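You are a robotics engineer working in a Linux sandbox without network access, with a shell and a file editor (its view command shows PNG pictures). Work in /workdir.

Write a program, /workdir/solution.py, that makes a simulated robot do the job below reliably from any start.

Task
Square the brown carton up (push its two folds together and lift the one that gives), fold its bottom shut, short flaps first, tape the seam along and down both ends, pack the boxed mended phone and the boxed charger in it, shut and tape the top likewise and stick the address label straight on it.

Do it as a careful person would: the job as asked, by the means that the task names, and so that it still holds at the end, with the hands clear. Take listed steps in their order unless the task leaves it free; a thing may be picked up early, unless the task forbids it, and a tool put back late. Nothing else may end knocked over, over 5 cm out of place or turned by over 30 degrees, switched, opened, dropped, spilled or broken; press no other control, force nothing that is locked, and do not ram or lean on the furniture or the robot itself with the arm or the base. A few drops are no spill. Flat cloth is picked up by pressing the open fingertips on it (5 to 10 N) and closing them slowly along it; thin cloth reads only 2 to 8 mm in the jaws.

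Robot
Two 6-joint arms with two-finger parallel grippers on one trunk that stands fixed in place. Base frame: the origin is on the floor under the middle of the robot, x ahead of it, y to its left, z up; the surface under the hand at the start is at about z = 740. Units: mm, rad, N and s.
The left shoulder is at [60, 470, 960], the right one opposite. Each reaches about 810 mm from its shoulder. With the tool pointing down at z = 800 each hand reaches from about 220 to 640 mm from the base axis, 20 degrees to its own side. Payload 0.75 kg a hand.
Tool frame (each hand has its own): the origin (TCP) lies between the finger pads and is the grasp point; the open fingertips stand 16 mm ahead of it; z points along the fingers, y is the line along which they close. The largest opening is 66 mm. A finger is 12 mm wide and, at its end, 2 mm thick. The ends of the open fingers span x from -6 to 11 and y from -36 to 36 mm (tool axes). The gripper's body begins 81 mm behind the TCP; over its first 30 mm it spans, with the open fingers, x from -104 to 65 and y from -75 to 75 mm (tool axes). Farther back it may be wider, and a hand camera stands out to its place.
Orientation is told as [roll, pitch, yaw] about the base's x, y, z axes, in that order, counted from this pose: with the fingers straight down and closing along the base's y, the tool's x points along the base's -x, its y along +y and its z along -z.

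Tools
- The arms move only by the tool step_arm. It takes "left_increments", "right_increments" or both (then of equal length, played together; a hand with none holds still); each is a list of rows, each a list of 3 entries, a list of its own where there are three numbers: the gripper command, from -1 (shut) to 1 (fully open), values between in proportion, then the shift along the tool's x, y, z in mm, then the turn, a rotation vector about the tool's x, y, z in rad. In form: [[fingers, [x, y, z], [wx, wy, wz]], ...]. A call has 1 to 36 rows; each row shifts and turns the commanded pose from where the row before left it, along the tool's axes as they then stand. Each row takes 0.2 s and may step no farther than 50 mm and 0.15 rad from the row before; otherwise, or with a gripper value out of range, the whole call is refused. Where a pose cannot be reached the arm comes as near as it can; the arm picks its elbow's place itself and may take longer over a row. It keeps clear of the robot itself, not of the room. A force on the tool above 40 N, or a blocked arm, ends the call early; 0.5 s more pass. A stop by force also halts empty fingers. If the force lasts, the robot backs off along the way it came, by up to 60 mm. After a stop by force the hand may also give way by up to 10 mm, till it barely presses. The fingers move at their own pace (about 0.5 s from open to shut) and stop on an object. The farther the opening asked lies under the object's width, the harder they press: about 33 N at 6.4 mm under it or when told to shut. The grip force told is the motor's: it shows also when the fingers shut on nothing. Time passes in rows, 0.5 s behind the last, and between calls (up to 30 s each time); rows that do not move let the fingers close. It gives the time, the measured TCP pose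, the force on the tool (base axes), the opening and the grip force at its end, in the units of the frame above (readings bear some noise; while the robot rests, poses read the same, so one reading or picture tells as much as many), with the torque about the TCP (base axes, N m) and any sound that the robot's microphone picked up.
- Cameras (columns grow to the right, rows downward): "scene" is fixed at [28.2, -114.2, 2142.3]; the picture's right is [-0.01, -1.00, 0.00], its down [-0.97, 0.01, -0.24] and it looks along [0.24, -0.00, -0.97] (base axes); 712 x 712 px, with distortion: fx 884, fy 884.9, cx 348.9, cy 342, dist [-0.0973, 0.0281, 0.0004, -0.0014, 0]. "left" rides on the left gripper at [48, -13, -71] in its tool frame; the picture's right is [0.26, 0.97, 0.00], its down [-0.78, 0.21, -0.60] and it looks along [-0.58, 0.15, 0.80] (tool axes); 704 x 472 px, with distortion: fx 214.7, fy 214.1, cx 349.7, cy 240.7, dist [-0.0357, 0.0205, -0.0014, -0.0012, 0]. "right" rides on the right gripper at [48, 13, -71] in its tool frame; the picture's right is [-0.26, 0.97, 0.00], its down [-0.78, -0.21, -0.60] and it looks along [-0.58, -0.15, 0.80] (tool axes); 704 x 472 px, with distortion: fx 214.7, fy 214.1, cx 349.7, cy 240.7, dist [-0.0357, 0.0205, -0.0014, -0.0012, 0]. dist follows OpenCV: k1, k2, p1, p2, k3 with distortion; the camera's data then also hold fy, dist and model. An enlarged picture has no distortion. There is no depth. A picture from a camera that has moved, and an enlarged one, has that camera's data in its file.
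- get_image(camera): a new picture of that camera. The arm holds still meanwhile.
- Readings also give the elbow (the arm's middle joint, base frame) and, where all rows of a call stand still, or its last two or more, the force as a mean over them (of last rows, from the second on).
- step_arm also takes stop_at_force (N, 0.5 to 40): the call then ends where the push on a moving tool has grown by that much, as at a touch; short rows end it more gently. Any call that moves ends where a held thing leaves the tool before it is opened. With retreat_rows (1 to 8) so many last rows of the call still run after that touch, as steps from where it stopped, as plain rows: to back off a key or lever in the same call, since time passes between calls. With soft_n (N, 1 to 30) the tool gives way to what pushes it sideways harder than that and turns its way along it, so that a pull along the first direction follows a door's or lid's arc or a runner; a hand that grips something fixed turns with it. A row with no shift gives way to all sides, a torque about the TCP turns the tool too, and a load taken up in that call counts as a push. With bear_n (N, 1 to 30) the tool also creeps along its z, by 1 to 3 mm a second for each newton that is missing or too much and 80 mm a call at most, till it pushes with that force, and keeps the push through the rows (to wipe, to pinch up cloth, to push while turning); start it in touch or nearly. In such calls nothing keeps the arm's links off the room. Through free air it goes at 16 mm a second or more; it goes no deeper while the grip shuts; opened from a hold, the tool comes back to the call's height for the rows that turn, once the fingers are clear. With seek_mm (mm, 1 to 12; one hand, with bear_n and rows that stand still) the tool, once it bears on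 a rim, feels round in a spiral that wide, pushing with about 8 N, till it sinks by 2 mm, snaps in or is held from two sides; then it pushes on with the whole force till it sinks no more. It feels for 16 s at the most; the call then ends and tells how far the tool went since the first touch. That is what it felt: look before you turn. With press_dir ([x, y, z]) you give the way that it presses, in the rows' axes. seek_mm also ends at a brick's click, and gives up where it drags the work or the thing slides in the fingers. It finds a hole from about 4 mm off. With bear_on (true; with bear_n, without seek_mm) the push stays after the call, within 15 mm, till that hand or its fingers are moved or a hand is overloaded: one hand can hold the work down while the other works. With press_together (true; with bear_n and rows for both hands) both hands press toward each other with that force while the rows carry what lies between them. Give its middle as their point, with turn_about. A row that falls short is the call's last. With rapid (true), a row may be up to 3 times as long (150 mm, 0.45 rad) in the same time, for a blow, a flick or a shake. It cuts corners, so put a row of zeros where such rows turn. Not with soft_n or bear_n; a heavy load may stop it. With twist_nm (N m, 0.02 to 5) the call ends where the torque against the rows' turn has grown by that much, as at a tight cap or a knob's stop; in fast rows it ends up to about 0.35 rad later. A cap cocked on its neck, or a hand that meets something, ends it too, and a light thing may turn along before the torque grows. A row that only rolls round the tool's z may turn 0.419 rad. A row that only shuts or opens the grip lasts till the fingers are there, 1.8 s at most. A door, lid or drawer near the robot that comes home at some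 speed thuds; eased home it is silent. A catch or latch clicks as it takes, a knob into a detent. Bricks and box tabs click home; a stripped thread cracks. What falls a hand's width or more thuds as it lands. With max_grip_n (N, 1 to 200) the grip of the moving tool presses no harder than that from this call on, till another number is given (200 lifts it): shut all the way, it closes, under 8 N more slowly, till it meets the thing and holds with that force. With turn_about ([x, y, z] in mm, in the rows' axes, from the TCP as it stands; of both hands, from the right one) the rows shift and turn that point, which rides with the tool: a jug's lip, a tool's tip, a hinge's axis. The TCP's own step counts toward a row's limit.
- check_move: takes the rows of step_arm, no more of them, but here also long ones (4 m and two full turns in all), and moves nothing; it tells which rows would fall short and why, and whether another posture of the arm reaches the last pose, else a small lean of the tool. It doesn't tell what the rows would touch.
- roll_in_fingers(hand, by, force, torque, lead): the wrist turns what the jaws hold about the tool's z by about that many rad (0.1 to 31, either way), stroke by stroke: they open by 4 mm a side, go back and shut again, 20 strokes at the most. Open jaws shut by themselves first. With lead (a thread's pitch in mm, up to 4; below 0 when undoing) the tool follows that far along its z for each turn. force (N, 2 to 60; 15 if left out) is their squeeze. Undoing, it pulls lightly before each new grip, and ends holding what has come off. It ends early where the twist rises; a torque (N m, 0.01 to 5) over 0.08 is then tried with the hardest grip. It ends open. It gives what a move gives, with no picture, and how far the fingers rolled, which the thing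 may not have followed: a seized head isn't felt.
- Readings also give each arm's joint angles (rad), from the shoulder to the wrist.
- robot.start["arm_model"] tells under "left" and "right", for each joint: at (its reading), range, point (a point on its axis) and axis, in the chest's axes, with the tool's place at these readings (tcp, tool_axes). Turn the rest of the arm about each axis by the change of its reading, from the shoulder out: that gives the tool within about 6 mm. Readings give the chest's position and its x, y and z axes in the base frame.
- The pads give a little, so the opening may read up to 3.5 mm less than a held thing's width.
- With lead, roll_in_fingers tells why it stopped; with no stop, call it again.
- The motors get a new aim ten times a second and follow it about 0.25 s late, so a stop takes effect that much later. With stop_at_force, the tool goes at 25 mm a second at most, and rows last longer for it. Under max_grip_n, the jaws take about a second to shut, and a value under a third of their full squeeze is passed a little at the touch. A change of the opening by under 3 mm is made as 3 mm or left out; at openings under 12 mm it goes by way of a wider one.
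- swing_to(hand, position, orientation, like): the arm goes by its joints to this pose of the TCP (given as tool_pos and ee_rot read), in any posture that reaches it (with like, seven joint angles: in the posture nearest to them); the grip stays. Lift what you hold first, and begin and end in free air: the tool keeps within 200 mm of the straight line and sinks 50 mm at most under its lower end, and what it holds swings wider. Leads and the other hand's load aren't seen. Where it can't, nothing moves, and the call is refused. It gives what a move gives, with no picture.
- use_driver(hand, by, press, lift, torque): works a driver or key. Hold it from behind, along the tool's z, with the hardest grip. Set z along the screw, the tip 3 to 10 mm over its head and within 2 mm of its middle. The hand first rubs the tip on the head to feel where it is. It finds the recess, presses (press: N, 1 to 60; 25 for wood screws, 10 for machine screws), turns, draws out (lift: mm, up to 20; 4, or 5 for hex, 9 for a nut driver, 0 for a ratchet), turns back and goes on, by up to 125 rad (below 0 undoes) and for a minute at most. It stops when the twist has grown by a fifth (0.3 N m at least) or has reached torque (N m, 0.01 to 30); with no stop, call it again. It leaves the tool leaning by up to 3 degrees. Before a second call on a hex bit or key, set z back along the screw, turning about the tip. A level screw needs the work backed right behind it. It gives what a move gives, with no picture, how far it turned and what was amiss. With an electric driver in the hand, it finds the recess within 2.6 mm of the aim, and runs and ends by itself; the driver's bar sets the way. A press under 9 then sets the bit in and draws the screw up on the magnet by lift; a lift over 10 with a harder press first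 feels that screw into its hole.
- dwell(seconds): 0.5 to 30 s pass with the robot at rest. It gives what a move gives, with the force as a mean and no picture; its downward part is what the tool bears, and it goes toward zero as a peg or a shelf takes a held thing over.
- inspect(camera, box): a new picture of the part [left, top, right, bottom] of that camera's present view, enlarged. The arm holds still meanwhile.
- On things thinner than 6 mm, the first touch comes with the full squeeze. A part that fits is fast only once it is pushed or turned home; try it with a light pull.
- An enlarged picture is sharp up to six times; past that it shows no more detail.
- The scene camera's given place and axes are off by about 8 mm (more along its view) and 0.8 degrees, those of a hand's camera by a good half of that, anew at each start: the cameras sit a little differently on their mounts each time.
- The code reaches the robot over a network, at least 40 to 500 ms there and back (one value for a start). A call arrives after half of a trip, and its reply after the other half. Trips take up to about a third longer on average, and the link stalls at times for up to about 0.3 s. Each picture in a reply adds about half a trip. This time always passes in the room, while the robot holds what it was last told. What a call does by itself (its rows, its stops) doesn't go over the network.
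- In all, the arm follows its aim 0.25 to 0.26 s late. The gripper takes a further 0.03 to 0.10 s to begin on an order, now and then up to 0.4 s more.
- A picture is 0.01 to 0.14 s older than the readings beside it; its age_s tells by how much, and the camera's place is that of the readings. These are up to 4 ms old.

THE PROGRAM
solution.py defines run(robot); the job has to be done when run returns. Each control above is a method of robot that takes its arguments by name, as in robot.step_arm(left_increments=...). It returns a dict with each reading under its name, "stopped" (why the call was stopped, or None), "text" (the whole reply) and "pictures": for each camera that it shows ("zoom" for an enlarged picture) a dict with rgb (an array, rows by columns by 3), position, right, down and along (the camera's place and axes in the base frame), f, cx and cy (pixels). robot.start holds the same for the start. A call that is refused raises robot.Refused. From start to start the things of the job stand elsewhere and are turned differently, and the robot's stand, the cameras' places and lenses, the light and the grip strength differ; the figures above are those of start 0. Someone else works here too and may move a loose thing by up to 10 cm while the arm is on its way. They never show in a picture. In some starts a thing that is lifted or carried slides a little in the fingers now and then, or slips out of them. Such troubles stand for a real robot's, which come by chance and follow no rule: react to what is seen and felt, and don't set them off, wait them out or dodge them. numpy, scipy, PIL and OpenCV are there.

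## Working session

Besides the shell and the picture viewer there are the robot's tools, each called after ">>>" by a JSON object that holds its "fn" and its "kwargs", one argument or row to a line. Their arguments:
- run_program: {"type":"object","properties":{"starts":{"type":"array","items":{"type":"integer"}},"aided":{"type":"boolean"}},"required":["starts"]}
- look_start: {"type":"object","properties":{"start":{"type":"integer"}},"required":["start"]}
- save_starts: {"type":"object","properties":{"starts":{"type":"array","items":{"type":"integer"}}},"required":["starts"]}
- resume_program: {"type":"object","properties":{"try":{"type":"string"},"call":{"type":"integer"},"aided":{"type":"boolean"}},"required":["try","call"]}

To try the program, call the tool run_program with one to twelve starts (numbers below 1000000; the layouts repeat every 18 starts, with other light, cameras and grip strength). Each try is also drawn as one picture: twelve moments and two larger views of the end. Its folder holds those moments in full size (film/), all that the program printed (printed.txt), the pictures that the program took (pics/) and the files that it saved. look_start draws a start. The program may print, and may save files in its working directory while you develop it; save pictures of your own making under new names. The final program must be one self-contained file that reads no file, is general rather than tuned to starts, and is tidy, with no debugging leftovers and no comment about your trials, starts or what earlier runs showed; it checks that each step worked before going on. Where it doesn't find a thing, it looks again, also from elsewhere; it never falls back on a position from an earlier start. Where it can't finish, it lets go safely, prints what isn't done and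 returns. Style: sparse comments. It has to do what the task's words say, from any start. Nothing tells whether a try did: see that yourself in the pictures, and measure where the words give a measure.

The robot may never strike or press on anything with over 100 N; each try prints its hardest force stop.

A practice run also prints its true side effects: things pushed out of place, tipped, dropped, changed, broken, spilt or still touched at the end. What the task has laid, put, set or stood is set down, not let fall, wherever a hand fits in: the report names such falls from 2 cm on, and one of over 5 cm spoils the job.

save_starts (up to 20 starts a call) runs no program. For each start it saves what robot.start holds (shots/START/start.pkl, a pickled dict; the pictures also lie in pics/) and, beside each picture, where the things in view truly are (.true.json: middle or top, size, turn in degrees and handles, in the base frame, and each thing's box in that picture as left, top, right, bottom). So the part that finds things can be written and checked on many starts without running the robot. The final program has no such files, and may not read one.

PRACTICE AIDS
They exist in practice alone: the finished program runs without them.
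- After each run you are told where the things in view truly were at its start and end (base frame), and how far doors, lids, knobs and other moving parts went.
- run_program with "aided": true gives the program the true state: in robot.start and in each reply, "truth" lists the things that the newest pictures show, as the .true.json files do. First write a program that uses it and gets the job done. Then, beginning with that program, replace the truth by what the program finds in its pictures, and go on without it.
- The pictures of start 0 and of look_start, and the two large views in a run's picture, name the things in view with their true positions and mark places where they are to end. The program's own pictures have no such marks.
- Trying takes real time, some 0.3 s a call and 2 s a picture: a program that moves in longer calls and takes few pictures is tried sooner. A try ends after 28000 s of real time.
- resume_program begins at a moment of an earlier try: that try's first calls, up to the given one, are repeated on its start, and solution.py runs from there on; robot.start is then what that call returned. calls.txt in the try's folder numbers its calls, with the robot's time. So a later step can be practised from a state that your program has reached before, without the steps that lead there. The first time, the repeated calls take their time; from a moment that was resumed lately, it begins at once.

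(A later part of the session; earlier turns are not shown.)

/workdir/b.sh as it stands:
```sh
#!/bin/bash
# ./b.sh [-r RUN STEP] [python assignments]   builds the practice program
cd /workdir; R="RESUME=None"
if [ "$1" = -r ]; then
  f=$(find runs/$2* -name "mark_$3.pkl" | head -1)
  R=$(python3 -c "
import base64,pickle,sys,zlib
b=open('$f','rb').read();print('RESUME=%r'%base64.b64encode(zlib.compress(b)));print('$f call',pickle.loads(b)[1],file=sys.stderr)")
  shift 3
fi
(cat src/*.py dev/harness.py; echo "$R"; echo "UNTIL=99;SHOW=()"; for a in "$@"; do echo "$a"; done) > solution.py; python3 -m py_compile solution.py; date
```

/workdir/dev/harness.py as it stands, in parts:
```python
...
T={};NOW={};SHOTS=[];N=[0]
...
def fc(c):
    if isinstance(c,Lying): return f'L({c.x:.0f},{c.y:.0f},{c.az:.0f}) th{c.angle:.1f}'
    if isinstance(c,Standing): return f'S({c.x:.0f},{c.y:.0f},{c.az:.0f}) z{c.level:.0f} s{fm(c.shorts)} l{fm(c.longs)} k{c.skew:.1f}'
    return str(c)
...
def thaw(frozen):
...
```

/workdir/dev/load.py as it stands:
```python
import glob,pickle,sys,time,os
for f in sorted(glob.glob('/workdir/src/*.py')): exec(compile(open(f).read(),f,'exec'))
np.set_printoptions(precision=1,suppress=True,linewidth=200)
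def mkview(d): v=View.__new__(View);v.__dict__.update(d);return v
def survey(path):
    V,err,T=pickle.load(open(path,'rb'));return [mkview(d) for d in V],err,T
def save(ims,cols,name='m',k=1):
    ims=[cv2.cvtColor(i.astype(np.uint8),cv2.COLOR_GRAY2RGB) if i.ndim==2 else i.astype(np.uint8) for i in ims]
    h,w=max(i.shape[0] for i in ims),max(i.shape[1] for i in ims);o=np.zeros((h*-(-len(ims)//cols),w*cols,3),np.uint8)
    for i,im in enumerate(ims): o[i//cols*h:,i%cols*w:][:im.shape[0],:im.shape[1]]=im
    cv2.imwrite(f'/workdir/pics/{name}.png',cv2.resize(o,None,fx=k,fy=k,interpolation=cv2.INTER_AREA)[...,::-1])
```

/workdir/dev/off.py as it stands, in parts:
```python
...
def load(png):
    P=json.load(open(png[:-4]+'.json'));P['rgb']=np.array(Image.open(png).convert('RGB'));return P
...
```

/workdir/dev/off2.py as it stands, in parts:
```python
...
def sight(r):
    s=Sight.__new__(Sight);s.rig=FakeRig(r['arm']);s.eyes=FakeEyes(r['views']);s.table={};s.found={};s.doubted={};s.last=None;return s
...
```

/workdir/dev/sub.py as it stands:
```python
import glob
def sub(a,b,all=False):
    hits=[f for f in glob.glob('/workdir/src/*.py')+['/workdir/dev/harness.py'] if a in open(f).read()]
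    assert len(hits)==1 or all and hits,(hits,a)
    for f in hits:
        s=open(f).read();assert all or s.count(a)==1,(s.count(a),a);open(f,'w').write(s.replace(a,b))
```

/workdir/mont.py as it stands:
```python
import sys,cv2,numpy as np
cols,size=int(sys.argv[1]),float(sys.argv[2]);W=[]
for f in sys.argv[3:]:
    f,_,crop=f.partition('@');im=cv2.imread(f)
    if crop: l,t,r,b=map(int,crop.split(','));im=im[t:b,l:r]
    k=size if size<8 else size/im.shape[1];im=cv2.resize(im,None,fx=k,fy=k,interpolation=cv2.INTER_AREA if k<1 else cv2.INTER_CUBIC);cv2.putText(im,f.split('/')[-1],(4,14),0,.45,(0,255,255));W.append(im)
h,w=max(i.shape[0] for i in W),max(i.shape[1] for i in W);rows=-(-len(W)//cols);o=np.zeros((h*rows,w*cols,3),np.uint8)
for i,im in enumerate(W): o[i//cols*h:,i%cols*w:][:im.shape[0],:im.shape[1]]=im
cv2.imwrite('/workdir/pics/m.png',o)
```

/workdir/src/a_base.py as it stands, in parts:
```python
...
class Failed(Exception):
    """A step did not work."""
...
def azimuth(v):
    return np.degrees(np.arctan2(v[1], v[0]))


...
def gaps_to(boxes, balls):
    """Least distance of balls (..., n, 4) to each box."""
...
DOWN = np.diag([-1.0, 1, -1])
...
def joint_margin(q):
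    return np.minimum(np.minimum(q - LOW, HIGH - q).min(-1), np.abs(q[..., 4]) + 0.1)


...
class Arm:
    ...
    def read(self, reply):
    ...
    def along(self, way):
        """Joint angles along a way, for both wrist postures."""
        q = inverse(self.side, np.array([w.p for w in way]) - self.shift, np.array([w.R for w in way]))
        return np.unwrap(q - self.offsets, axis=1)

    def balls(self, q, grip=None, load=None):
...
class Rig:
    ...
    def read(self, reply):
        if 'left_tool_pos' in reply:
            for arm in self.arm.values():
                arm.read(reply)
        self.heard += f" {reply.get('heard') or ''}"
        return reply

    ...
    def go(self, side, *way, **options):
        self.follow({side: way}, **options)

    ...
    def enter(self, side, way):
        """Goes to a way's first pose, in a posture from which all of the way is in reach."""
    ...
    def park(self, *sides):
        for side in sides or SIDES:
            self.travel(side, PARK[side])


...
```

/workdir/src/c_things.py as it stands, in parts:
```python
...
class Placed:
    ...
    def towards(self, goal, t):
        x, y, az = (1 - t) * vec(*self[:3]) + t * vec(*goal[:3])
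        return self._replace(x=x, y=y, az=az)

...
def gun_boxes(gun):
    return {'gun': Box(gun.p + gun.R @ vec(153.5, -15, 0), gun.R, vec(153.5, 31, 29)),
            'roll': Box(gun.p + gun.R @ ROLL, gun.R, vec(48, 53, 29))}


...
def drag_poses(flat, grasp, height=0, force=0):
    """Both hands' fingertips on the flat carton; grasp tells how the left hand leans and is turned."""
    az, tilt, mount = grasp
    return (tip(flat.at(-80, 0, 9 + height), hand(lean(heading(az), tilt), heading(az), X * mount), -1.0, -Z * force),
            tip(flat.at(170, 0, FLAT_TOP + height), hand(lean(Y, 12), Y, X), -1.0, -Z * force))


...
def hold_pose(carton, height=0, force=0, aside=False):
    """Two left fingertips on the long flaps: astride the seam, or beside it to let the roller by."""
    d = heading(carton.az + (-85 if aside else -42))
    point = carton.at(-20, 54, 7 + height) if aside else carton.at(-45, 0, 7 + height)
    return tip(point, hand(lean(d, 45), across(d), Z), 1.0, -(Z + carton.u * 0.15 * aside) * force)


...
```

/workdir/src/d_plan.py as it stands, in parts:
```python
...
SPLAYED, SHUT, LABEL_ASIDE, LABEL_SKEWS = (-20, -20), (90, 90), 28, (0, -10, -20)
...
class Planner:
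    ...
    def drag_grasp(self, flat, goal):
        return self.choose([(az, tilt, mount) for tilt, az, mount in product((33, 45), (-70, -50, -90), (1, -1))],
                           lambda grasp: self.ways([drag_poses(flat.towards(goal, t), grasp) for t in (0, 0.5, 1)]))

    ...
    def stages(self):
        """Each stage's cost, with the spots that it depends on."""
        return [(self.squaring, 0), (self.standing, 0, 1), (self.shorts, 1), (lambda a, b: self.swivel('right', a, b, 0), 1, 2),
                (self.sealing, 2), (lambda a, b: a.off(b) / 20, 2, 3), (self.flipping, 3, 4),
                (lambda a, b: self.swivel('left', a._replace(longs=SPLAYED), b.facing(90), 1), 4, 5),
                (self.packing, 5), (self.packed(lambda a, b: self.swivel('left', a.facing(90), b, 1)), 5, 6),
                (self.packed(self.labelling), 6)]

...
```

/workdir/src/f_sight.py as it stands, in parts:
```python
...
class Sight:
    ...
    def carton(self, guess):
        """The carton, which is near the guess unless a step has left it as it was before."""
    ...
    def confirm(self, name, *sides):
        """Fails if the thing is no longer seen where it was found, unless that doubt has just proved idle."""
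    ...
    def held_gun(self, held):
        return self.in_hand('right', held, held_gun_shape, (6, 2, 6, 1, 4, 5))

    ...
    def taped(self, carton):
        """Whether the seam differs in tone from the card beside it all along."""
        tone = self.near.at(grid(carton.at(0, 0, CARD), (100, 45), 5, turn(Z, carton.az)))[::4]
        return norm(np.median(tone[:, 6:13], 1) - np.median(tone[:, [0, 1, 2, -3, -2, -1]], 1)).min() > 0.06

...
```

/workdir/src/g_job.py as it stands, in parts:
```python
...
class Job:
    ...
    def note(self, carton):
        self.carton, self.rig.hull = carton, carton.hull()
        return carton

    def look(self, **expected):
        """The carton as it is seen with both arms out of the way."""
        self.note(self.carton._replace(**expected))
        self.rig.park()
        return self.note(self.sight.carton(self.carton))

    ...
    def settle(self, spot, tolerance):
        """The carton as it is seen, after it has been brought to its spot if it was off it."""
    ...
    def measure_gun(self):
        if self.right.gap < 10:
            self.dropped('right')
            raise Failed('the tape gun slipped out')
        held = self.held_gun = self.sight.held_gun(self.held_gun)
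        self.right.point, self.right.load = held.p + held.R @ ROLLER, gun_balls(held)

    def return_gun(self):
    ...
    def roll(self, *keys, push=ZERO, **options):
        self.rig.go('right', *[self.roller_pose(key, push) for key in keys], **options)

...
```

```bash
cd /workdir && grep "SEE held\|ROUND\|FAILED\|thud" runs/080_start0/log.txt | cut -c1-90; tail -12 runs/080_start0/log.txt | cut -c1-120
```

```text
202 ROUND 0
212 SEE held_gun [0 0 -4 0 -0 0] sc0.66 true[-3 -6 -7 -0 -0 1] roller err[7 0 4] 0.4s
217 SEE held_gun [-0 -0 -4 -0 -0 0] sc0.61 true[-4 -5 -4 -0 0 -0] roller err[4 -2 4] 0.4s
222 SEE held_gun [0 -0 -4 0 -0 0] sc0.66 true[-3 -7 -7 0 0 1] roller err[7 0 5] 0.4s
230 SEE held_gun [-1 0 -4 -0 -1 1] sc0.70 true[8 3 -2 -0 -0 0] roller err[9 -2 6] 0.5s
235 ROUND 1
244 SEE held_gun [-0 0 -3 0 -1 1] sc0.65 true[-2 -6 -6 -0 -0 1] roller err[6 1 4] 0.4s
249 SEE held_gun [-1 0 -3 -0 -1 0] sc0.65 true[-4 -5 -4 -0 -0 1] roller err[6 -0 3] 0.4s
254 SEE held_gun [-0 -0 -3 0 -1 1] sc0.66 true[-3 -7 -6 -0 -0 1] roller err[7 -0 4] 0.4s
262 SEE held_gun [-1 -0 -4 -0 -2 0] sc0.69 true[8 2 -1 -0 -1 0] roller err[9 -0 6] 0.4s
267 ROUND 2
276 SEE held_gun [0 0 -4 0 -0 0] sc0.67 true[-3 -7 -6 0 1 1] roller err[6 -1 4] 0.4s
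281 SEE held_gun [-0 -0 -4 -0 -0 0] sc0.63 true[-4 -5 -4 0 1 0] roller err[5 -2 4] 0.4s
286 SEE held_gun [-1 0 -4 0 0 0] sc0.66 true[-3 -7 -7 0 0 1] roller err[8 0 4] 0.4s
294 SEE held_gun [-1 -0 -5 -0 -1 0] sc0.70 true[8 2 -2 -0 -0 0] roller err[10 -0 6] 0.4s
299 ROUND 3
308 SEE held_gun [0 0 -4 0 -1 0] sc0.65 true[-2 -6 -7 -0 -0 0] roller err[7 1 4] 0.4s
313 SEE held_gun [-0 0 -4 0 -1 0] sc0.62 true[-4 -5 -4 -0 -0 1] roller err[7 -1 3] 0.4s
318 SEE held_gun [0 0 -4 -0 -1 0] sc0.66 true[-3 -7 -7 -0 -0 1] roller err[7 -1 5] 0.4s
326 SEE held_gun [-0 -0 -4 -0 -2 0] sc0.69 true[9 2 -2 -0 -1 1] roller err[9 1 6] 0.4s
331 ROUND 4
340 SEE held_gun [-1 0 -2 0 2 1] sc0.65 true[-3 -6 -4 0 2 1] roller err[8 -0 3] 0.4s
345 SEE held_gun [-8 0 -2 0 3 0] sc0.63 true[-11 -5 -2 0 3 1] roller err[6 1 3] 0.4s
350 SEE held_gun [-13 -0 -1 0 6 1] sc0.67 true[-14 -8 -4 0 5 1] roller err[8 3 2] 0.4s
358 SEE held_gun [-14 0 -1 0 5 0] sc0.66 true[-2 3 -1 0 6 0] roller err[12 -1 6] 0.4s
363 ROUND 5
370 FAILED stopped in row 9 (right hand): the held thing left the tool; the commanded pose
361 step 3 t651 r[353 -496 854] e[1 1 -2] F[-2 -0 -4] Ty-0.13 g65.5  
362 step 10 t654 r[228 -575 1145] e[1 -0 -1] F[1 0 -3] Ty-0.05 g65.5  
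363 ROUND 5
364 SEE gun [254 -514 769] 10 sc0.73 err[10 -0 0 0] 0.1s
365 step 10 t657 r[366 -494 848] e[2 0 -1] F[1 -1 2] Ty0.11 g65.5  
367 SEE confirm gun[69] 0.1s
368 step 6 t660 r[363 -495 769] e[-1 -1 -0] F[2 0 2] Ty0.12 g65.5  
369 step 1 t661 r[363 -495 768] e[-1 -1 -1] F[2 1 5] Ty0.17 g21.8  
370 step 15 t664 r[382 -483 849] e[13 19 84] F[0 1 0] Ty0.03 g0.0  stopped in row 9 (right hand): the held thing left th
370 FAILED stopped in row 9 (right hand): the held thing left the tool; the commanded pose is now the measured one check
372 step 9 t667 r[381 -481 930] e[-1 1 1] F[6 -1 -2] Ty-0.13 g0.0  
373 step 11 t670 r[229 -575 1148] e[2 -0 3] F[1 -1 4] Ty0.05 g0.0  
```

```bash
cd /workdir
cat > /tmp/e.py <<'E'
import sys;sys.path.insert(0,'dev')
from sub import sub
sub('''        for tilt in (0, -15, -30):  # the gun's own weight sets it straight in the fingers again
            self.roll((-110, 50, tilt), twist=0.07)
            self.measure_gun()
            if abs(azimuth(DOWN @ self.held_gun.R[:, 0])) < 3:
                break
''','')
sub('''        rig, carton = self.rig, self.settle(spot, 22)
        self.take_gun()
        rig.enter('left', [hold_pose(carton, 58), hold_pose(carton), hold_pose(carton, aside=True)])
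        self.sight.confirm('carton')
        rig.go('left', hold_pose(carton, 40), hold_pose(carton, 0, 17), step=8)
        self.note(carton._replace(longs=SHUT))
''','''        if self.sealed is not spot:
            self.lay_tape(self.settle(spot, 22))
            self.sealed = spot
            self.return_gun()
            self.rig.go('left', hold_pose(self.carton, 40, aside=True), step=10)
        if not self.sight.taped(self.look()):
            self.sealed = None
            raise Failed('the tape does not cover the seam')

    def lay_tape(self, carton):
        rig = self.rig
        self.find_gun()
        rig.enter('left', [hold_pose(carton, 58), hold_pose(carton), hold_pose(carton, aside=True)])
        self.sight.confirm('carton')
        rig.go('left', hold_pose(carton, 40), hold_pose(carton, 0, 17), step=8)
        self.note(carton._replace(longs=SHUT))
        self.take_gun()
''')
sub('''        rig.go('left', hold_pose(carton, 40, aside=True), step=10)
        self.return_gun()
        if not self.sight.taped(self.look()):
            raise Failed('the tape does not cover the seam')
''','')
sub('''    def take_gun(self):
        rig = self.rig
        gun = self.gun = self.sight.gun(self.gun)
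        rig.boxes.update(gun_boxes(gun))
''','''    def find_gun(self):
        self.gun = self.sight.gun(self.gun)
        self.rig.boxes.update(gun_boxes(self.gun))

    def take_gun(self):
        rig, gun = self.rig, self.gun
''')
sub('''        rig.park('left')
        rig.boxes.update(gun_boxes(self.gun_home))
''','''        rig.boxes.update(gun_boxes(self.gun_home))
''')
sub('''                if self.held_gun:
                    self.return_gun()
''','''                if self.held_gun:
                    self.rig.park('left')
                    self.return_gun()
''')
sub("self.held_label = self.grasp = None","self.held_label = self.grasp = self.sealed = None")
sub('''(-142, -40, 40, wring / 2), (-150, 40, 40), step=10)
''','''(-142, -40, 40, wring / 2), (-150, 40, 40), step=10)
''')
E
python3 /tmp/e.py; sed -n '/def cut_tape/,/the label/p' src/g_job.py; ./b.sh
```

```text
    def cut_tape(self, wring):
        self.rig.hears('snap')
        for tilt in (50, 46, 42, 38, 34, 30):
            self.roll((-124 - 0.4 * max(0, 40 - tilt), -49, tilt, wring), push=self.carton.u * 4)
            if self.rig.hears('snap'):
                break
        self.roll((-128, -49, tilt, wring / 2), (-142, -40, 40, wring / 2), (-150, 40, 40), step=10)

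    def tape(self, spot):
        if self.sealed is not spot:
            self.lay_tape(self.settle(spot, 22))
            self.sealed = spot
            self.return_gun()
            self.rig.go('left', hold_pose(self.carton, 40, aside=True), step=10)
        if not self.sight.taped(self.look()):
            self.sealed = None
            raise Failed('the tape does not cover the seam')

    def lay_tape(self, carton):
        rig = self.rig
        self.find_gun()
        rig.enter('left', [hold_pose(carton, 58), hold_pose(carton), hold_pose(carton, aside=True)])
        self.sight.confirm('carton')
        rig.go('left', hold_pose(carton, 40), hold_pose(carton, 0, 17), step=8)
        self.note(carton._replace(longs=SHUT))
        self.take_gun()
        rig.enter('right', [roller_pose(carton, self.held_gun, *k) for k in [(148, -25, 0)] + TAPING])
        self.measure_gun()
        self.tape_wall(1, [(-51, 0), (-7, 0)])
        self.tape_seam()
        self.cut_tape(self.tape_wall(-1, [(-16, 63), (-30, 61), (-48, 56)]))

    # ------------------------------------------------------------ the label
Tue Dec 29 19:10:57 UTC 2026
```

```bash
cd /workdir && sed -i 's/self.sealed is not spot/self.sealed != spot/' src/g_job.py && ./b.sh
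```

```text
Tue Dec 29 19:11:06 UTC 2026
```

>>> {"fn": "run_program", "kwargs": {
  "starts": [1,7,13,14,15,16],
  "aided": true
}}

```text
start 1: the program ran to its end; ended at 1342 s after 618 calls; force stops 0; side effects: none; picture: runs/081_start1/film.png
truly, at the start (base frame, mm): brown carton middle [366.0, -156.0, 742.0], turned -73.0 degrees; boxed mended phone middle [498.0, 192.0, 765.0], turned -75.0 degrees; brown carton inside top [324.0, -169.0, 818.0], turned -73.0 degrees; boxed charger middle [375.0, 31.0, 755.0], turned -5.0 degrees; address label middle [611.0, 122.0, 815.0], turned -112.0 degrees; brown carton left wall middle [356.0, -122.0, 748.0], turned to 2.0 degrees (shut 90.0, open 0.0); brown carton back wall middle [410.0, -299.0, 751.0], turned to 178.0 degrees (shut 90.0, open 0.0); brown carton left bottom flap middle [275.0, -147.0, 748.0], turned to 0.0 degrees (shut 90.0, open 0.0); brown carton front bottom flap middle [281.0, -182.0, 742.0], turned to 0.0 degrees (shut 90.0, open 0.0); brown carton left top flap middle [437.0, -97.0, 748.0], turned to 0.0 degrees (shut 90.0, open 0.0); brown carton front top flap middle [451.0, -130.0, 742.0], turned to 0.0 degrees (shut 90.0, open 0.0); brown carton back bottom flap middle [325.0, -325.0, 751.0], turned to 0.0 degrees (shut 90.0, open 0.0); brown carton back top flap middle [495.0, -273.0, 751.0], turned to 0.0 degrees (shut 90.0, open 0.0); label feeder middle [635.0, 112.0, 777.0], turned -112.0 degrees; grey caddy middle [441.0, 390.0, 764.0], turned -90.0 degrees; red tape gun middle [444.0, -521.0, 769.0], turned 10.0 degrees
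truly, at the end (base frame, mm): brown carton middle [399.0, -231.0, 792.0], turned 179.0 degrees; boxed mended phone middle [414.0, -152.0, 770.0], turned -89.0 degrees; boxed charger middle [355.0, -155.0, 762.0], turned -90.0 degrees; address label middle [395.0, -128.0, 846.0], turned -90.0 degrees; orange press pad middle [365.0, -704.0, 767.0], turned -90.0 degrees; press pad rest middle [365.0, -704.0, 752.0], turned -90.0 degrees; red tape gun middle [445.0, -520.0, 769.0], turned 11.0 degrees; red dust blower middle [500.0, 555.0, 800.0], turned -90.0 degrees
truly, parts that move: brown carton left wall turns from 90 (shut) to 0 (open) degrees: 2 at the start, 2 to 135 on the way, 87.5 at the end; brown carton back wall turns from 90 (shut) to 0 (open) degrees: 178 at the start, 45 to 178 on the way, 92.5 at the end; brown carton left bottom flap turns from 90 (shut) to 0 (open) degrees: 0 at the start, 0 to 154.9 on the way, 89.7 at the end; brown carton front bottom flap turns from 90 (shut) to 0 (open) degrees: 0 at the start, -1.8 to 90.4 on the way, 90 at the end; brown carton left top flap turns from 90 (shut) to 0 (open) degrees: 0 at the start, 0 to 153.2 on the way, 92.8 at the end; brown carton front top flap turns from 90 (shut) to 0 (open) degrees: 0 at the start, -49.4 to 90.4 on the way, 90.2 at the end; brown carton back bottom flap turns from 90 (shut) to 0 (open) degrees: 0 at the start, 0 to 90.4 on the way, 90 at the end; brown carton back top flap turns from 90 (shut) to 0 (open) degrees: 0 at the start, -37.9 to 90.4 on the way, 90.4 at the end
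label [-3 26 4] skew 1.0 0
calls 618 cpu 69

start 7: the program ran to its end; ended at 1189 s after 626 calls; force stops 0; side effects: none; picture: runs/081_start7/film.png
truly, at the start (base frame, mm): brown carton middle [362.0, -165.0, 742.0], turned -84.0 degrees; boxed mended phone middle [337.0, 72.0, 765.0], turned 77.0 degrees; brown carton inside top [318.0, -170.0, 818.0], turned -84.0 degrees; boxed charger middle [447.0, 110.0, 755.0], turned 86.0 degrees; address label middle [548.0, 79.0, 815.0], turned -94.0 degrees; brown carton back wall middle [377.0, -314.0, 751.0], turned to 178.0 degrees (shut 90.0, open 0.0); brown carton left wall middle [358.0, -130.0, 748.0], turned to 2.0 degrees (shut 90.0, open 0.0); brown carton front bottom flap middle [274.0, -174.0, 742.0], turned to 0.0 degrees (shut 90.0, open 0.0); brown carton left bottom flap middle [274.0, -139.0, 748.0], turned to 0.0 degrees (shut 90.0, open 0.0); brown carton back bottom flap middle [289.0, -323.0, 751.0], turned to 0.0 degrees (shut 90.0, open 0.0); brown carton front top flap middle [450.0, -156.0, 742.0], turned to 0.0 degrees (shut 90.0, open 0.0); brown carton left top flap middle [443.0, -122.0, 748.0], turned to 0.0 degrees (shut 90.0, open 0.0); brown carton back top flap middle [465.0, -305.0, 751.0], turned to 0.0 degrees (shut 90.0, open 0.0); red tape gun middle [444.0, -521.0, 769.0], turned 10.0 degrees; label feeder middle [574.0, 77.0, 777.0], turned -94.0 degrees; leaflet middle [771.0, -209.0, 873.0], turned -85.0 degrees
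truly, at the end (base frame, mm): brown carton middle [403.0, -239.0, 792.0], turned -180.0 degrees; boxed mended phone middle [416.0, -161.0, 770.0], turned -90.0 degrees; boxed charger middle [356.0, -163.0, 762.0], turned -89.0 degrees; address label middle [398.0, -136.0, 845.0], turned -89.0 degrees; orange press pad middle [365.0, -704.0, 767.0], turned -90.0 degrees; press pad rest middle [365.0, -704.0, 752.0], turned -90.0 degrees; red dust blower middle [500.0, 555.0, 800.0], turned -90.0 degrees
truly, parts that move: brown carton back wall turns from 90 (shut) to 0 (open) degrees: 178 at the start, 45 to 178 on the way, 92.3 at the end; brown carton left wall turns from 90 (shut) to 0 (open) degrees: 2 at the start, 2 to 135 on the way, 87.7 at the end; brown carton front bottom flap turns from 90 (shut) to 0 (open) degrees: 0 at the start, -1.2 to 90.4 on the way, 90 at the end; brown carton left bottom flap turns from 90 (shut) to 0 (open) degrees: 0 at the start, 0 to 155 on the way, 89.7 at the end; brown carton back bottom flap turns from 90 (shut) to 0 (open) degrees: 0 at the start, 0 to 90.4 on the way, 90 at the end; brown carton front top flap turns from 90 (shut) to 0 (open) degrees: 0 at the start, -44.9 to 90.4 on the way, 90.2 at the end; brown carton left top flap turns from 90 (shut) to 0 (open) degrees: 0 at the start, 0 to 153.4 on the way, 92.8 at the end; brown carton back top flap turns from 90 (shut) to 0 (open) degrees: 0 at the start, -38.8 to 90.4 on the way, 90.3 at the end
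label [-2 26 2] skew 1.0 0
calls 626 cpu 67

start 13: the program ran to its end; ended at 1223 s after 641 calls; force stops 0; side effects: none; picture: runs/081_start13/film.png
truly, at the start (base frame, mm): brown carton middle [360.0, -23.0, 742.0], turned -78.0 degrees; boxed mended phone middle [230.0, 230.0, 765.0], turned -100.0 degrees; brown carton inside top [317.0, -32.0, 818.0], turned -78.0 degrees; boxed charger middle [354.0, 252.0, 755.0], turned 47.0 degrees; address label middle [486.0, 274.0, 815.0], turned -112.0 degrees; brown carton left wall middle [353.0, 12.0, 748.0], turned to 2.0 degrees (shut 90.0, open 0.0); brown carton front bottom flap middle [273.0, -41.0, 742.0], turned to 0.0 degrees (shut 90.0, open 0.0); brown carton left bottom flap middle [270.0, -6.0, 748.0], turned to 0.0 degrees (shut 90.0, open 0.0); brown carton back wall middle [391.0, -170.0, 751.0], turned to 178.0 degrees (shut 90.0, open 0.0); brown carton left top flap middle [436.0, 29.0, 748.0], turned to 0.0 degrees (shut 90.0, open 0.0); brown carton back bottom flap middle [304.0, -188.0, 751.0], turned to 0.0 degrees (shut 90.0, open 0.0); brown carton front top flap middle [447.0, -5.0, 742.0], turned to 0.0 degrees (shut 90.0, open 0.0); brown carton back top flap middle [478.0, -151.0, 751.0], turned to 0.0 degrees (shut 90.0, open 0.0); label feeder middle [510.0, 264.0, 777.0], turned -112.0 degrees; grey caddy middle [341.0, 540.0, 764.0], turned -90.0 degrees; red tape gun middle [344.0, -371.0, 769.0], turned 10.0 degrees
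truly, at the end (base frame, mm): brown carton middle [402.0, -240.0, 792.0], turned 178.0 degrees; boxed mended phone middle [418.0, -163.0, 770.0], turned -92.0 degrees; boxed charger middle [361.0, -163.0, 762.0], turned -91.0 degrees; address label middle [405.0, -128.0, 845.0], turned -88.0 degrees; orange press pad middle [265.0, -554.0, 767.0], turned -90.0 degrees; cracked black glass middle [274.0, -658.0, 768.0], turned -90.0 degrees; bare display middle [258.0, -658.0, 766.0], turned -90.0 degrees; press pad rest middle [265.0, -554.0, 752.0], turned -90.0 degrees; display rest middle [258.0, -704.0, 752.0], turned -90.0 degrees; grey caddy middle [341.0, 540.0, 764.0], turned -90.0 degrees; cracked gold glass middle [274.0, -750.0, 768.0], turned -90.0 degrees; red dust blower middle [400.0, 705.0, 800.0], turned -90.0 degrees; bare display middle [258.0, -750.0, 766.0], turned -90.0 degrees; orange press pad middle [440.0, -554.0, 767.0], turned -90.0 degrees; press pad rest middle [440.0, -554.0, 752.0], turned -90.0 degrees; red tape gun middle [341.0, -371.0, 769.0], turned 11.0 degrees
truly, parts that move: brown carton left wall turns from 90 (shut) to 0 (open) degrees: 2 at the start, 2 to 133.6 on the way, 87.4 at the end; brown carton front bottom flap turns from 90 (shut) to 0 (open) degrees: 0 at the start, -0.8 to 90.4 on the way, 90 at the end; brown carton left bottom flap turns from 90 (shut) to 0 (open) degrees: 0 at the start, 0 to 155.2 on the way, 89.7 at the end; brown carton back wall turns from 90 (shut) to 0 (open) degrees: 178 at the start, 46.4 to 178 on the way, 92.6 at the end; brown carton left top flap turns from 90 (shut) to 0 (open) degrees: 0 at the start, 0 to 153.7 on the way, 93 at the end; brown carton back bottom flap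 turns from 90 (shut) to 0 (open) degrees: 0 at the start, 0 to 90.4 on the way, 90 at the end; brown carton front top flap turns from 90 (shut) to 0 (open) degrees: 0 at the start, -40.1 to 90.4 on the way, 90.2 at the end; brown carton back top flap turns from 90 (shut) to 0 (open) degrees: 0 at the start, -40.4 to 90.4 on the way, 90.4 at the end
label [2 35 2] skew 4.0 0
calls 641 cpu 68

start 14: the program ran to its end; ended at 1461 s after 641 calls; force stops 0; side effects: ship label is still touched; picture: runs/081_start14/film.png
truly, at the start (base frame, mm): brown carton middle [313.0, -58.0, 742.0], turned -101.0 degrees; boxed mended phone middle [271.0, 124.0, 765.0], turned 18.0 degrees; brown carton inside top [269.0, -50.0, 818.0], turned -101.0 degrees; boxed charger middle [282.0, 233.0, 755.0], turned -43.0 degrees; address label middle [486.0, 167.0, 815.0], turned -122.0 degrees; brown carton left wall middle [320.0, -24.0, 748.0], turned to 2.0 degrees (shut 90.0, open 0.0); brown carton left top flap middle [403.0, -40.0, 748.0], turned to 0.0 degrees (shut 90.0, open 0.0); brown carton front top flap middle [400.0, -76.0, 742.0], turned to 0.0 degrees (shut 90.0, open 0.0); brown carton left bottom flap middle [236.0, -7.0, 748.0], turned to 0.0 degrees (shut 90.0, open 0.0); brown carton front bottom flap middle [226.0, -41.0, 742.0], turned to 0.0 degrees (shut 90.0, open 0.0); brown carton back wall middle [284.0, -205.0, 751.0], turned to 178.0 degrees (shut 90.0, open 0.0); brown carton back top flap middle [371.0, -223.0, 751.0], turned to 0.0 degrees (shut 90.0, open 0.0); label feeder middle [508.0, 153.0, 777.0], turned -122.0 degrees; brown carton back bottom flap middle [197.0, -188.0, 751.0], turned to 0.0 degrees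 (shut 90.0, open 0.0); grey caddy middle [341.0, 490.0, 764.0], turned -90.0 degrees; leaflet middle [662.0, -229.0, 873.0], turned -94.0 degrees
truly, at the end (base frame, mm): brown carton middle [361.0, -250.0, 792.0], turned 173.0 degrees; boxed mended phone middle [384.0, -172.0, 770.0], turned -96.0 degrees; boxed charger middle [328.0, -169.0, 762.0], turned -95.0 degrees; address label middle [625.0, 116.0, 1407.0], turned -89.0 degrees; orange press pad middle [265.0, -604.0, 767.0], turned -90.0 degrees; press pad rest middle [265.0, -604.0, 752.0], turned -90.0 degrees; cracked black glass middle [274.0, -708.0, 768.0], turned -90.0 degrees; bare display middle [258.0, -708.0, 766.0], turned -90.0 degrees; display rest middle [258.0, -754.0, 752.0], turned -90.0 degrees; red tape gun middle [341.0, -419.0, 769.0], turned 10.0 degrees; orange press pad middle [440.0, -604.0, 767.0], turned -90.0 degrees; cracked gold glass middle [274.0, -800.0, 768.0], turned -90.0 degrees; bare display middle [258.0, -800.0, 766.0], turned -90.0 degrees; press pad rest middle [440.0, -604.0, 752.0], turned -90.0 degrees
truly, parts that move: brown carton left wall turns from 90 (shut) to 0 (open) degrees: 2 at the start, 2 to 135 on the way, 87.4 at the end; brown carton left top flap turns from 90 (shut) to 0 (open) degrees: 0 at the start, 0 to 153.8 on the way, 93.2 at the end; brown carton front top flap turns from 90 (shut) to 0 (open) degrees: 0 at the start, -46.5 to 90.4 on the way, 90.2 at the end; brown carton left bottom flap turns from 90 (shut) to 0 (open) degrees: 0 at the start, 0 to 155.5 on the way, 89.7 at the end; brown carton front bottom flap turns from 90 (shut) to 0 (open) degrees: 0 at the start, -0.2 to 90.4 on the way, 90 at the end; brown carton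 back wall turns from 90 (shut) to 0 (open) degrees: 178 at the start, 45 to 178 on the way, 92.6 at the end; brown carton back top flap turns from 90 (shut) to 0 (open) degrees: 0 at the start, -39.7 to 90.4 on the way, 90.4 at the end; brown carton back bottom flap turns from 90 (shut) to 0 (open) degrees: 0 at the start, -0.3 to 90.4 on the way, 90 at the end
  @625 step 17 Trying again: the carton may have been moved
  @631 step 17 Trying again: swing_to was refused: it found no way there; nothing moved
  @636 step 17 Trying again: swing_to was refused: it found no way there; nothing moved
  @639 step 17 Giving up: swing_to was refused: it found no way there; nothing moved
NOT DONE from 17 stick the label on
calls 641 cpu 76

start 15: the program ran to its end; ended at 1552 s after 706 calls; force stops 0; side effects: none; picture: runs/081_start15/film.png
truly, at the start (base frame, mm): brown carton middle [512.0, -139.0, 742.0], turned -91.0 degrees; boxed mended phone middle [450.0, 66.0, 765.0], turned 14.0 degrees; brown carton inside top [468.0, -138.0, 818.0], turned -91.0 degrees; boxed charger middle [419.0, 203.0, 755.0], turned 89.0 degrees; address label middle [587.0, 74.0, 815.0], turned -85.0 degrees; brown carton front bottom flap middle [424.0, -138.0, 742.0], turned to 0.0 degrees (shut 90.0, open 0.0); brown carton left bottom flap middle [428.0, -103.0, 748.0], turned to 0.0 degrees (shut 90.0, open 0.0); brown carton back bottom flap middle [421.0, -288.0, 751.0], turned to 0.0 degrees (shut 90.0, open 0.0); brown carton left wall middle [513.0, -104.0, 748.0], turned to 2.0 degrees (shut 90.0, open 0.0); brown carton back wall middle [510.0, -289.0, 751.0], turned to 178.0 degrees (shut 90.0, open 0.0); brown carton left top flap middle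 [598.0, -105.0, 748.0], turned to 0.0 degrees (shut 90.0, open 0.0); brown carton front top flap middle [601.0, -140.0, 742.0], turned to 0.0 degrees (shut 90.0, open 0.0); label feeder middle [613.0, 76.0, 777.0], turned -85.0 degrees; brown carton back top flap middle [599.0, -290.0, 751.0], turned to 0.0 degrees (shut 90.0, open 0.0); grey caddy middle [491.0, 390.0, 764.0], turned -90.0 degrees; red tape gun middle [494.0, -521.0, 769.0], turned 10.0 degrees
truly, at the end (base frame, mm): brown carton middle [383.0, -235.0, 792.0], turned -179.0 degrees; boxed mended phone middle [395.0, -155.0, 771.0], turned -89.0 degrees; boxed charger middle [337.0, -158.0, 762.0], turned -89.0 degrees; address label middle [587.0, 74.0, 815.0], turned -85.0 degrees; orange press pad middle [415.0, -704.0, 767.0], turned -90.0 degrees
truly, parts that move: brown carton front bottom flap turns from 90 (shut) to 0 (open) degrees: 0 at the start, -0.5 to 90.5 on the way, 90 at the end; brown carton left bottom flap turns from 90 (shut) to 0 (open) degrees: 0 at the start, 0 to 155.2 on the way, 89.7 at the end; brown carton back bottom flap turns from 90 (shut) to 0 (open) degrees: 0 at the start, 0 to 90.4 on the way, 90 at the end; brown carton left wall turns from 90 (shut) to 0 (open) degrees: 2 at the start, 2 to 134 on the way, 87.9 at the end; brown carton back wall turns from 90 (shut) to 0 (open) degrees: 178 at the start, 46 to 178 on the way, 92.1 at the end; brown carton left top flap turns from 90 (shut) to 0 (open) degrees: 0 at the start, 0 to 153.4 on the way, 92.8 at the end; brown carton front top flap turns from 90 (shut) to 0 (open) degrees: 0 at the start, -45 to 90.4 on the way, 53.2 at the end; brown carton back top flap turns from 90 (shut) to 0 (open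) degrees: 0 at the start, -39.9 to 90.4 on the way, 53.2 at the end
  @521 step 16 Trying again: stopped in row 4 (right hand): the arm was blocked; the commanded pose is now the measured one
  @594 step 16 Trying again: the carton could not be brought to its place
  @647 step 16 Trying again: the carton could not be brought to its place
  @700 step 16 Giving up: the carton could not be brought to its place
NOT DONE from 16 tape the top
calls 706 cpu 125

start 16: the program ran to its end; ended at 346 s after 174 calls; force stops 4, the hardest at 52 N; side effects: none; picture: runs/081_start16/film.png
truly, at the start (base frame, mm): brown carton middle [434.0, -3.0, 742.0], turned -96.0 degrees; boxed mended phone middle [260.0, 162.0, 765.0], turned -105.0 degrees; brown carton inside top [390.0, 2.0, 818.0], turned -96.0 degrees; boxed charger middle [272.0, 303.0, 755.0], turned -68.0 degrees; address label middle [426.0, 206.0, 815.0], turned -78.0 degrees; brown carton back bottom flap middle [330.0, -142.0, 751.0], turned to 0.0 degrees (shut 90.0, open 0.0); brown carton front bottom flap middle [346.0, 7.0, 742.0], turned to 0.0 degrees (shut 90.0, open 0.0); brown carton left bottom flap middle [354.0, 41.0, 748.0], turned to 0.0 degrees (shut 90.0, open 0.0); brown carton back wall middle [418.0, -152.0, 751.0], turned to 178.0 degrees (shut 90.0, open 0.0); brown carton left wall middle [438.0, 32.0, 748.0], turned to 2.0 degrees (shut 90.0, open 0.0); label feeder middle [451.0, 211.0, 777.0], turned -78.0 degrees; brown carton back top flap middle [507.0, -161.0, 751.0], turned to 0.0 degrees (shut 90.0, open 0.0); brown carton front top flap middle [523.0, -12.0, 742.0], turned to 0.0 degrees (shut 90.0, open 0.0); brown carton left top flap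 middle [523.0, 23.0, 748.0], turned to 0.0 degrees (shut 90.0, open 0.0); grey caddy middle [341.0, 490.0, 764.0], turned -90.0 degrees; leaflet middle [699.0, -163.0, 873.0], turned -92.0 degrees
truly, at the end (base frame, mm): brown carton middle [434.0, -3.0, 742.0], turned -96.0 degrees; boxed mended phone middle [391.0, 329.0, 765.0], turned -180.0 degrees; brown carton inside top [390.0, 2.0, 818.0], turned -96.0 degrees; boxed charger middle [270.0, 271.0, 755.0], turned -149.0 degrees; address label middle [426.0, 205.0, 815.0], turned -77.0 degrees; orange press pad middle [265.0, -604.0, 767.0], turned -90.0 degrees; press pad rest middle [265.0, -604.0, 752.0], turned -90.0 degrees; cracked black glass middle [274.0, -708.0, 768.0], turned -90.0 degrees; bare display middle [258.0, -708.0, 766.0], turned -90.0 degrees; red dust blower middle [400.0, 655.0, 800.0], turned -90.0 degrees; grey caddy middle [341.0, 490.0, 764.0], turned -90.0 degrees; red tape gun middle [344.0, -421.0, 769.0], turned 10.0 degrees; orange press pad middle [440.0, -604.0, 767.0], turned -90.0 degrees; display rest middle [258.0, -754.0, 752.0], turned -90.0 degrees; cracked gold glass middle [274.0, -800.0, 768.0], turned -90.0 degrees; bare display middle [258.0, -800.0, 766.0], turned -90.0 degrees
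truly, parts that move: brown carton back bottom flap turns from 90 (shut) to 0 (open) degrees: 0 at the start, 0 to 0 on the way, 0 at the end; brown carton front bottom flap turns from 90 (shut) to 0 (open) degrees: 0 at the start, 0 to 0 on the way, 0 at the end; brown carton left bottom flap turns from 90 (shut) to 0 (open) degrees: 0 at the start, 0 to 0 on the way, 0 at the end; brown carton back wall turns from 90 (shut) to 0 (open) degrees: 178 at the start, 178 to 178 on the way, 178 at the end; brown carton left wall turns from 90 (shut) to 0 (open) degrees: 2 at the start, 2 to 2 on the way, 2 at the end; brown carton back top flap turns from 90 (shut) to 0 (open) degrees: 0 at the start, 0 to 0 on the way, 0 at the end; brown carton front top flap turns from 90 (shut) to 0 (open) degrees: 0 at the start, 0 to 0 on the way, 0 at the end; brown carton left top flap turns from 90 (shut) to 0 (open) degrees: 0 at the start, 0 to 0 on the way, 0 at the end
  @105 step 2 Trying again: stopped in row 3 (left hand): the force on the tool passed its limit at 49 N (the readings are from after the stop); the commanded pose is now the measured one
  @125 step 2 Trying again: stopped in row 3 (left hand): the force on the tool passed its limit at 52 N (the readings are from after the stop); the commanded pose is now the measured one
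  @145 step 2 Trying again: stopped in row 3 (left hand): the force on the tool passed its limit at 52 N (the readings are from after the stop); the commanded pose is now the measured one
  @165 step 2 Giving up: stopped in row 3 (left hand): the force on the tool passed its limit at 48 N (the readings are from after the stop); the commanded pose is now the measured one
NOT DONE from 2 square the carton up
calls 174 cpu 54
```

```bash
cd /workdir && awk '/STEP 2/{f=1} f' runs/081_start16/log.txt | cut -c1-170 | head -24; python3 mont.py 2 1.6 runs/081_start16/film/0[4-5]*.png
```

```text
94 ==== STEP 2 square the carton up
95 SEE carton L(435,1,-96) th1.8 sc0.75 err[1 4 0] true th2.0 0.6s
96 step 1 t166 l[218 574 1140] e[-1 -1 0] F[0 0 2] Ty0.13 g0.0  
97 step 20 t171 l[526 262 924] e[-0 -0 1] F[-6 2 1] Ty0.11 g0.0  
99 step 2 t174 l[438 90 817] e[3 1 5] F[-4 7 6] Ty0.31 g0.0  
101 step 1 t176 r[229 -566 1137] e[-1 1 -2] F[0 1 1] Ty0.08 g0.0  
102 step 20 t181 r[418 -171 822] e[0 1 2] F[-3 -3 0] Ty0.09 g0.0  
104 SEE confirm carton[78] 0.1s
105 step 5 t184 l[443 85 820] e[8 -5 9] F[3 -3 3] Ty0.25 g0.0 r[413 -174 790] e[-5 -3 -30] F[1 2 -4] Ty-0.11 g0.0  stopped in row 3 (left hand): the force on the tool pas
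105 FAILED stopped in row 3 (left hand): the force on the tool passed its limit at 49 N (the readings are from after the stop); the commanded pose is now the measured one
107 step 17 t189 l[441 84 899] e[-1 -1 -1] F[2 -0 -1] Ty0.07 g0.0  
109 step 8 t192 r[413 -174 871] e[-0 0 0] F[-0 -1 -3] Ty-0.07 g0.0  
111 step 23 t199 l[220 576 1139] e[0 1 -0] F[3 1 4] Ty-0.10 g0.0  
113 step 19 t205 r[230 -568 1138] e[-0 -1 -2] F[3 -2 4] Ty-0.15 g0.0  
117 SEE carton L(435,1,-96) th1.8 sc0.75 err[1 4 0] true th2.0 7.0s
118 step 20 t219 l[525 259 923] e[-1 -3 -0] F[-5 3 1] Ty0.08 g0.0  
120 step 2 t222 l[438 91 816] e[3 2 4] F[-4 7 8] Ty0.38 g0.0  
122 step 20 t227 r[419 -170 820] e[1 1 -0] F[-4 -3 0] Ty0.08 g0.0  
124 SEE confirm carton[79] 0.1s
125 step 5 t230 l[443 84 821] e[8 -5 9] F[2 -4 4] Ty0.34 g0.0 r[413 -174 790] e[-5 -3 -30] F[0 1 -3] Ty-0.09 g0.0  stopped in row 3 (left hand): the force on the tool pas
125 FAILED stopped in row 3 (left hand): the force on the tool passed its limit at 52 N (the readings are from after the stop); the commanded pose is now the measured one
127 step 18 t236 l[443 84 899] e[0 -1 -1] F[1 1 -1] Ty0.00 g0.0  
129 step 8 t239 r[414 -175 870] e[0 -1 -0] F[-0 -0 -4] Ty-0.10 g0.0  
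131 step 23 t246 l[219 574 1141] e[-1 -2 1] F[1 0 3] Ty-0.09 g0.0  
```

View /workdir/pics/m.png

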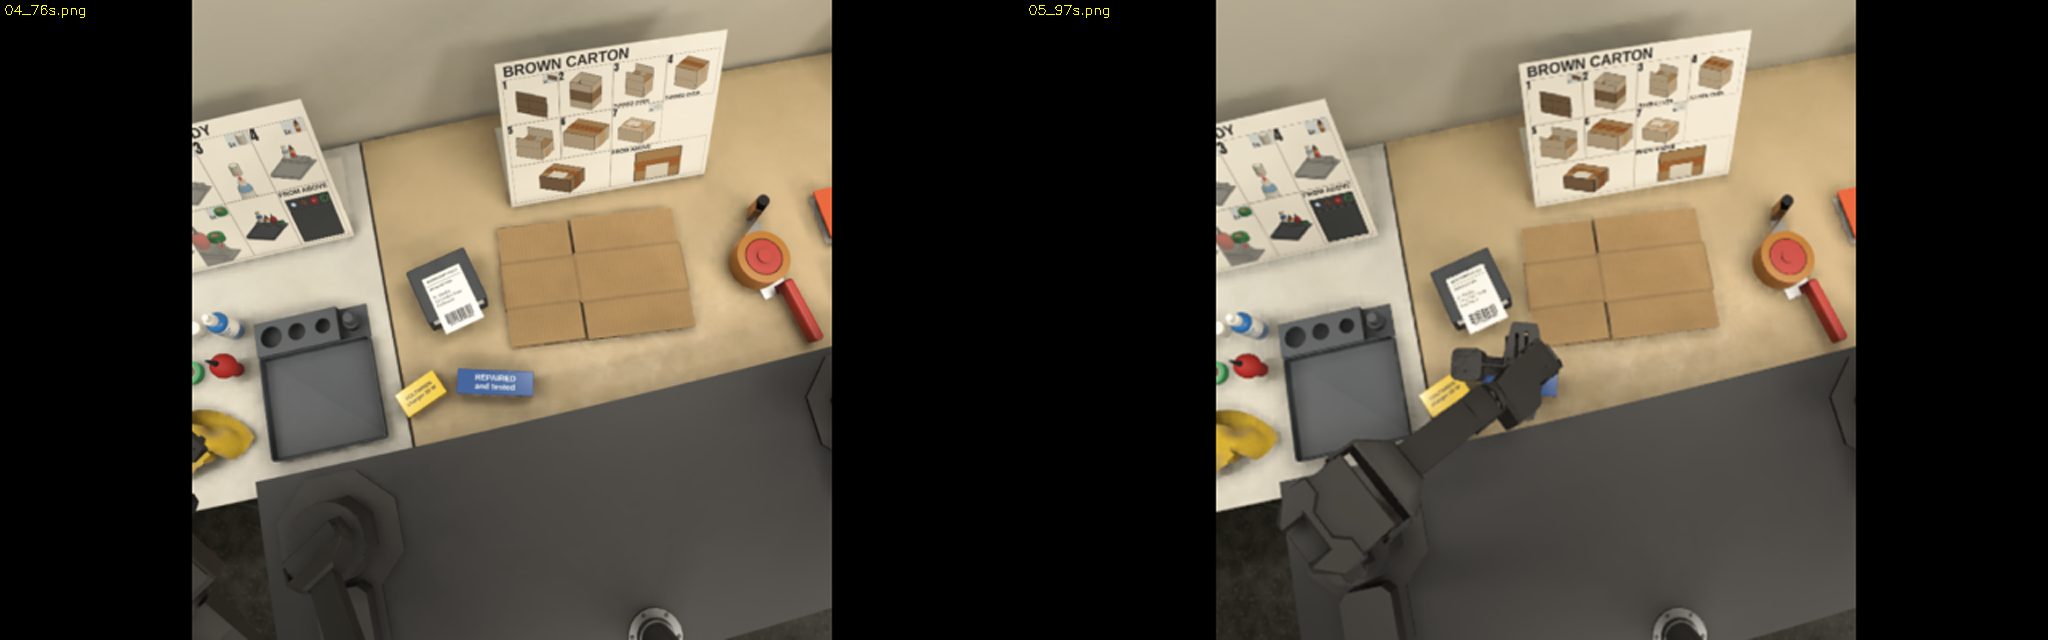

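```bash
cd /workdir/dev && cat >> rec.py <<'E'
def jobat(run,k):
    first,n,known,st=pickle.load(open(f'/workdir/runs/{run}/mark_{k}.pkl','rb'));job=thaw(st);job.rig.boxes=job.planner.boxes;job.planner.swept=[];job.sight=job.sight.inner;T.update(known);return job
E
cat > t1.py <<'E'
exec(open('rec.py').read())
job=jobat('081_start16',2);print([fc(s) for s in job.spots]);P=job.planner;flat=job.carton;goal=job.spots.flat
print(P.drag_grasp(flat,goal));print(P.boxes['feeder'])
for tilt,az,mount in product((12,20,33,45),(-70,-50,-90,-20,0),(1,-1)):
    way=[drag_poses(flat.towards(goal,t),(az,tilt,mount))[0] for t in (0,.5,1)]
    q=max(job.left.along(way),key=lambda q:joint_margin(q).min());b=job.left.balls(q,-1).reshape(-1,4)
    print(tilt,az,mount,round(joint_margin(q).min(),2),dict(zip(P.boxes,gaps_to(P.boxes.values(),b).round().astype(int).tolist()))['feeder'],round(P.way('left',way),1),end=' | ')
print([round(st(*[job.spots[n] for n in needs]),1) for st,*needs in job.planner.stages()])
E
python3 t1.py
```

```text
['L(325,-10,-88) th2.0', 'S(440,-70,-98) z916 s[0 0] l[0 0] k0.0', 'S(355,-120,4) z916 s[0 0] l[0 0] k0.0', 'S(345,-70,2) z916 s[90 90] l[90 90] k0.0', 'S(370,-90,5) z842 s[0 0] l[0 0] k0.0', 'S(340,0,-90) z842 s[0 0] l[-20 -20] k0.0', 'S(395,-160,-2) z842 s[0 0] l[0 0] k0.0']
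((-50, 45, 1), np.float64(14.689881423080873))
Box(centre=array([450.1, 214.9, 777.5]), R=array([[ 1. , -0.2,  0. ],
       [ 0.2,  1. ,  0. ],
       [ 0. ,  0. ,  1. ]]), half=array([59. , 60. , 37.5]))
12 -70 1 0.42 0 6.5 | 12 -70 -1 0.42 0 6.5 | 12 -50 1 0.44 4 4.2 | 12 -50 -1 0.44 4 4.2 | 12 -90 1 0.4 0 6.5 | 12 -90 -1 0.4 0 6.5 | 12 -20 1 0.42 25 0.0 | 12 -20 -1 0.42 9 1.9 | 12 0 1 0.23 25 0.0 | 12 0 -1 0.23 25 0.0 | 20 -70 1 0.48 -12 16.1 | 20 -70 -1 0.48 -12 16.1 | 20 -50 1 0.47 -1 6.9 | 20 -50 -1 0.47 -1 6.9 | 20 -90 1 0.43 -12 16.1 | 20 -90 -1 0.35 -12 16.1 | 20 -20 1 0.36 20 0.0 | 20 -20 -1 0.48 2 5.2 | 20 0 1 0.28 20 0.0 | 20 0 -1 0.28 20 0.0 | 33 -70 1 0.28 -32 42.9 | 33 -70 -1 0.26 -32 44.9 | 33 -50 1 -0.5 -7 99.6 | 33 -50 -1 0.15 -12 21.8 | 33 -90 1 0.46 -34 46.2 | 33 -90 -1 0.46 -34 46.2 | 33 -20 1 0.46 7 2.8 | 33 -20 -1 0.49 -12 15.8 | 33 0 1 0.45 15 0.7 | 33 0 -1 0.45 15 0.7 | 45 -70 1 0.49 -34 45.0 | 45 -70 -1 0.49 -34 55.4 | 45 -50 1 0.33 -11 14.7 | 45 -50 -1 0.33 -25 54.4 | 45 -90 1 0.43 -57 93.8 | 45 -90 -1 0.43 -57 93.8 | 45 -20 1 0.51 -9 15.8 | 45 -20 -1 0.51 -14 31.7 | 45 0 1 0.43 19 4.4 | 45 0 -1 0.43 19 4.4 | [np.float64(2.6), np.float64(0.8), np.float64(0.0), np.float64(0.0), np.float64(0.2), np.float64(2.5), np.float64(13.3), np.float64(0.0), np.float64(0.4), np.float64(0.0), np.float64(11.2)]
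```

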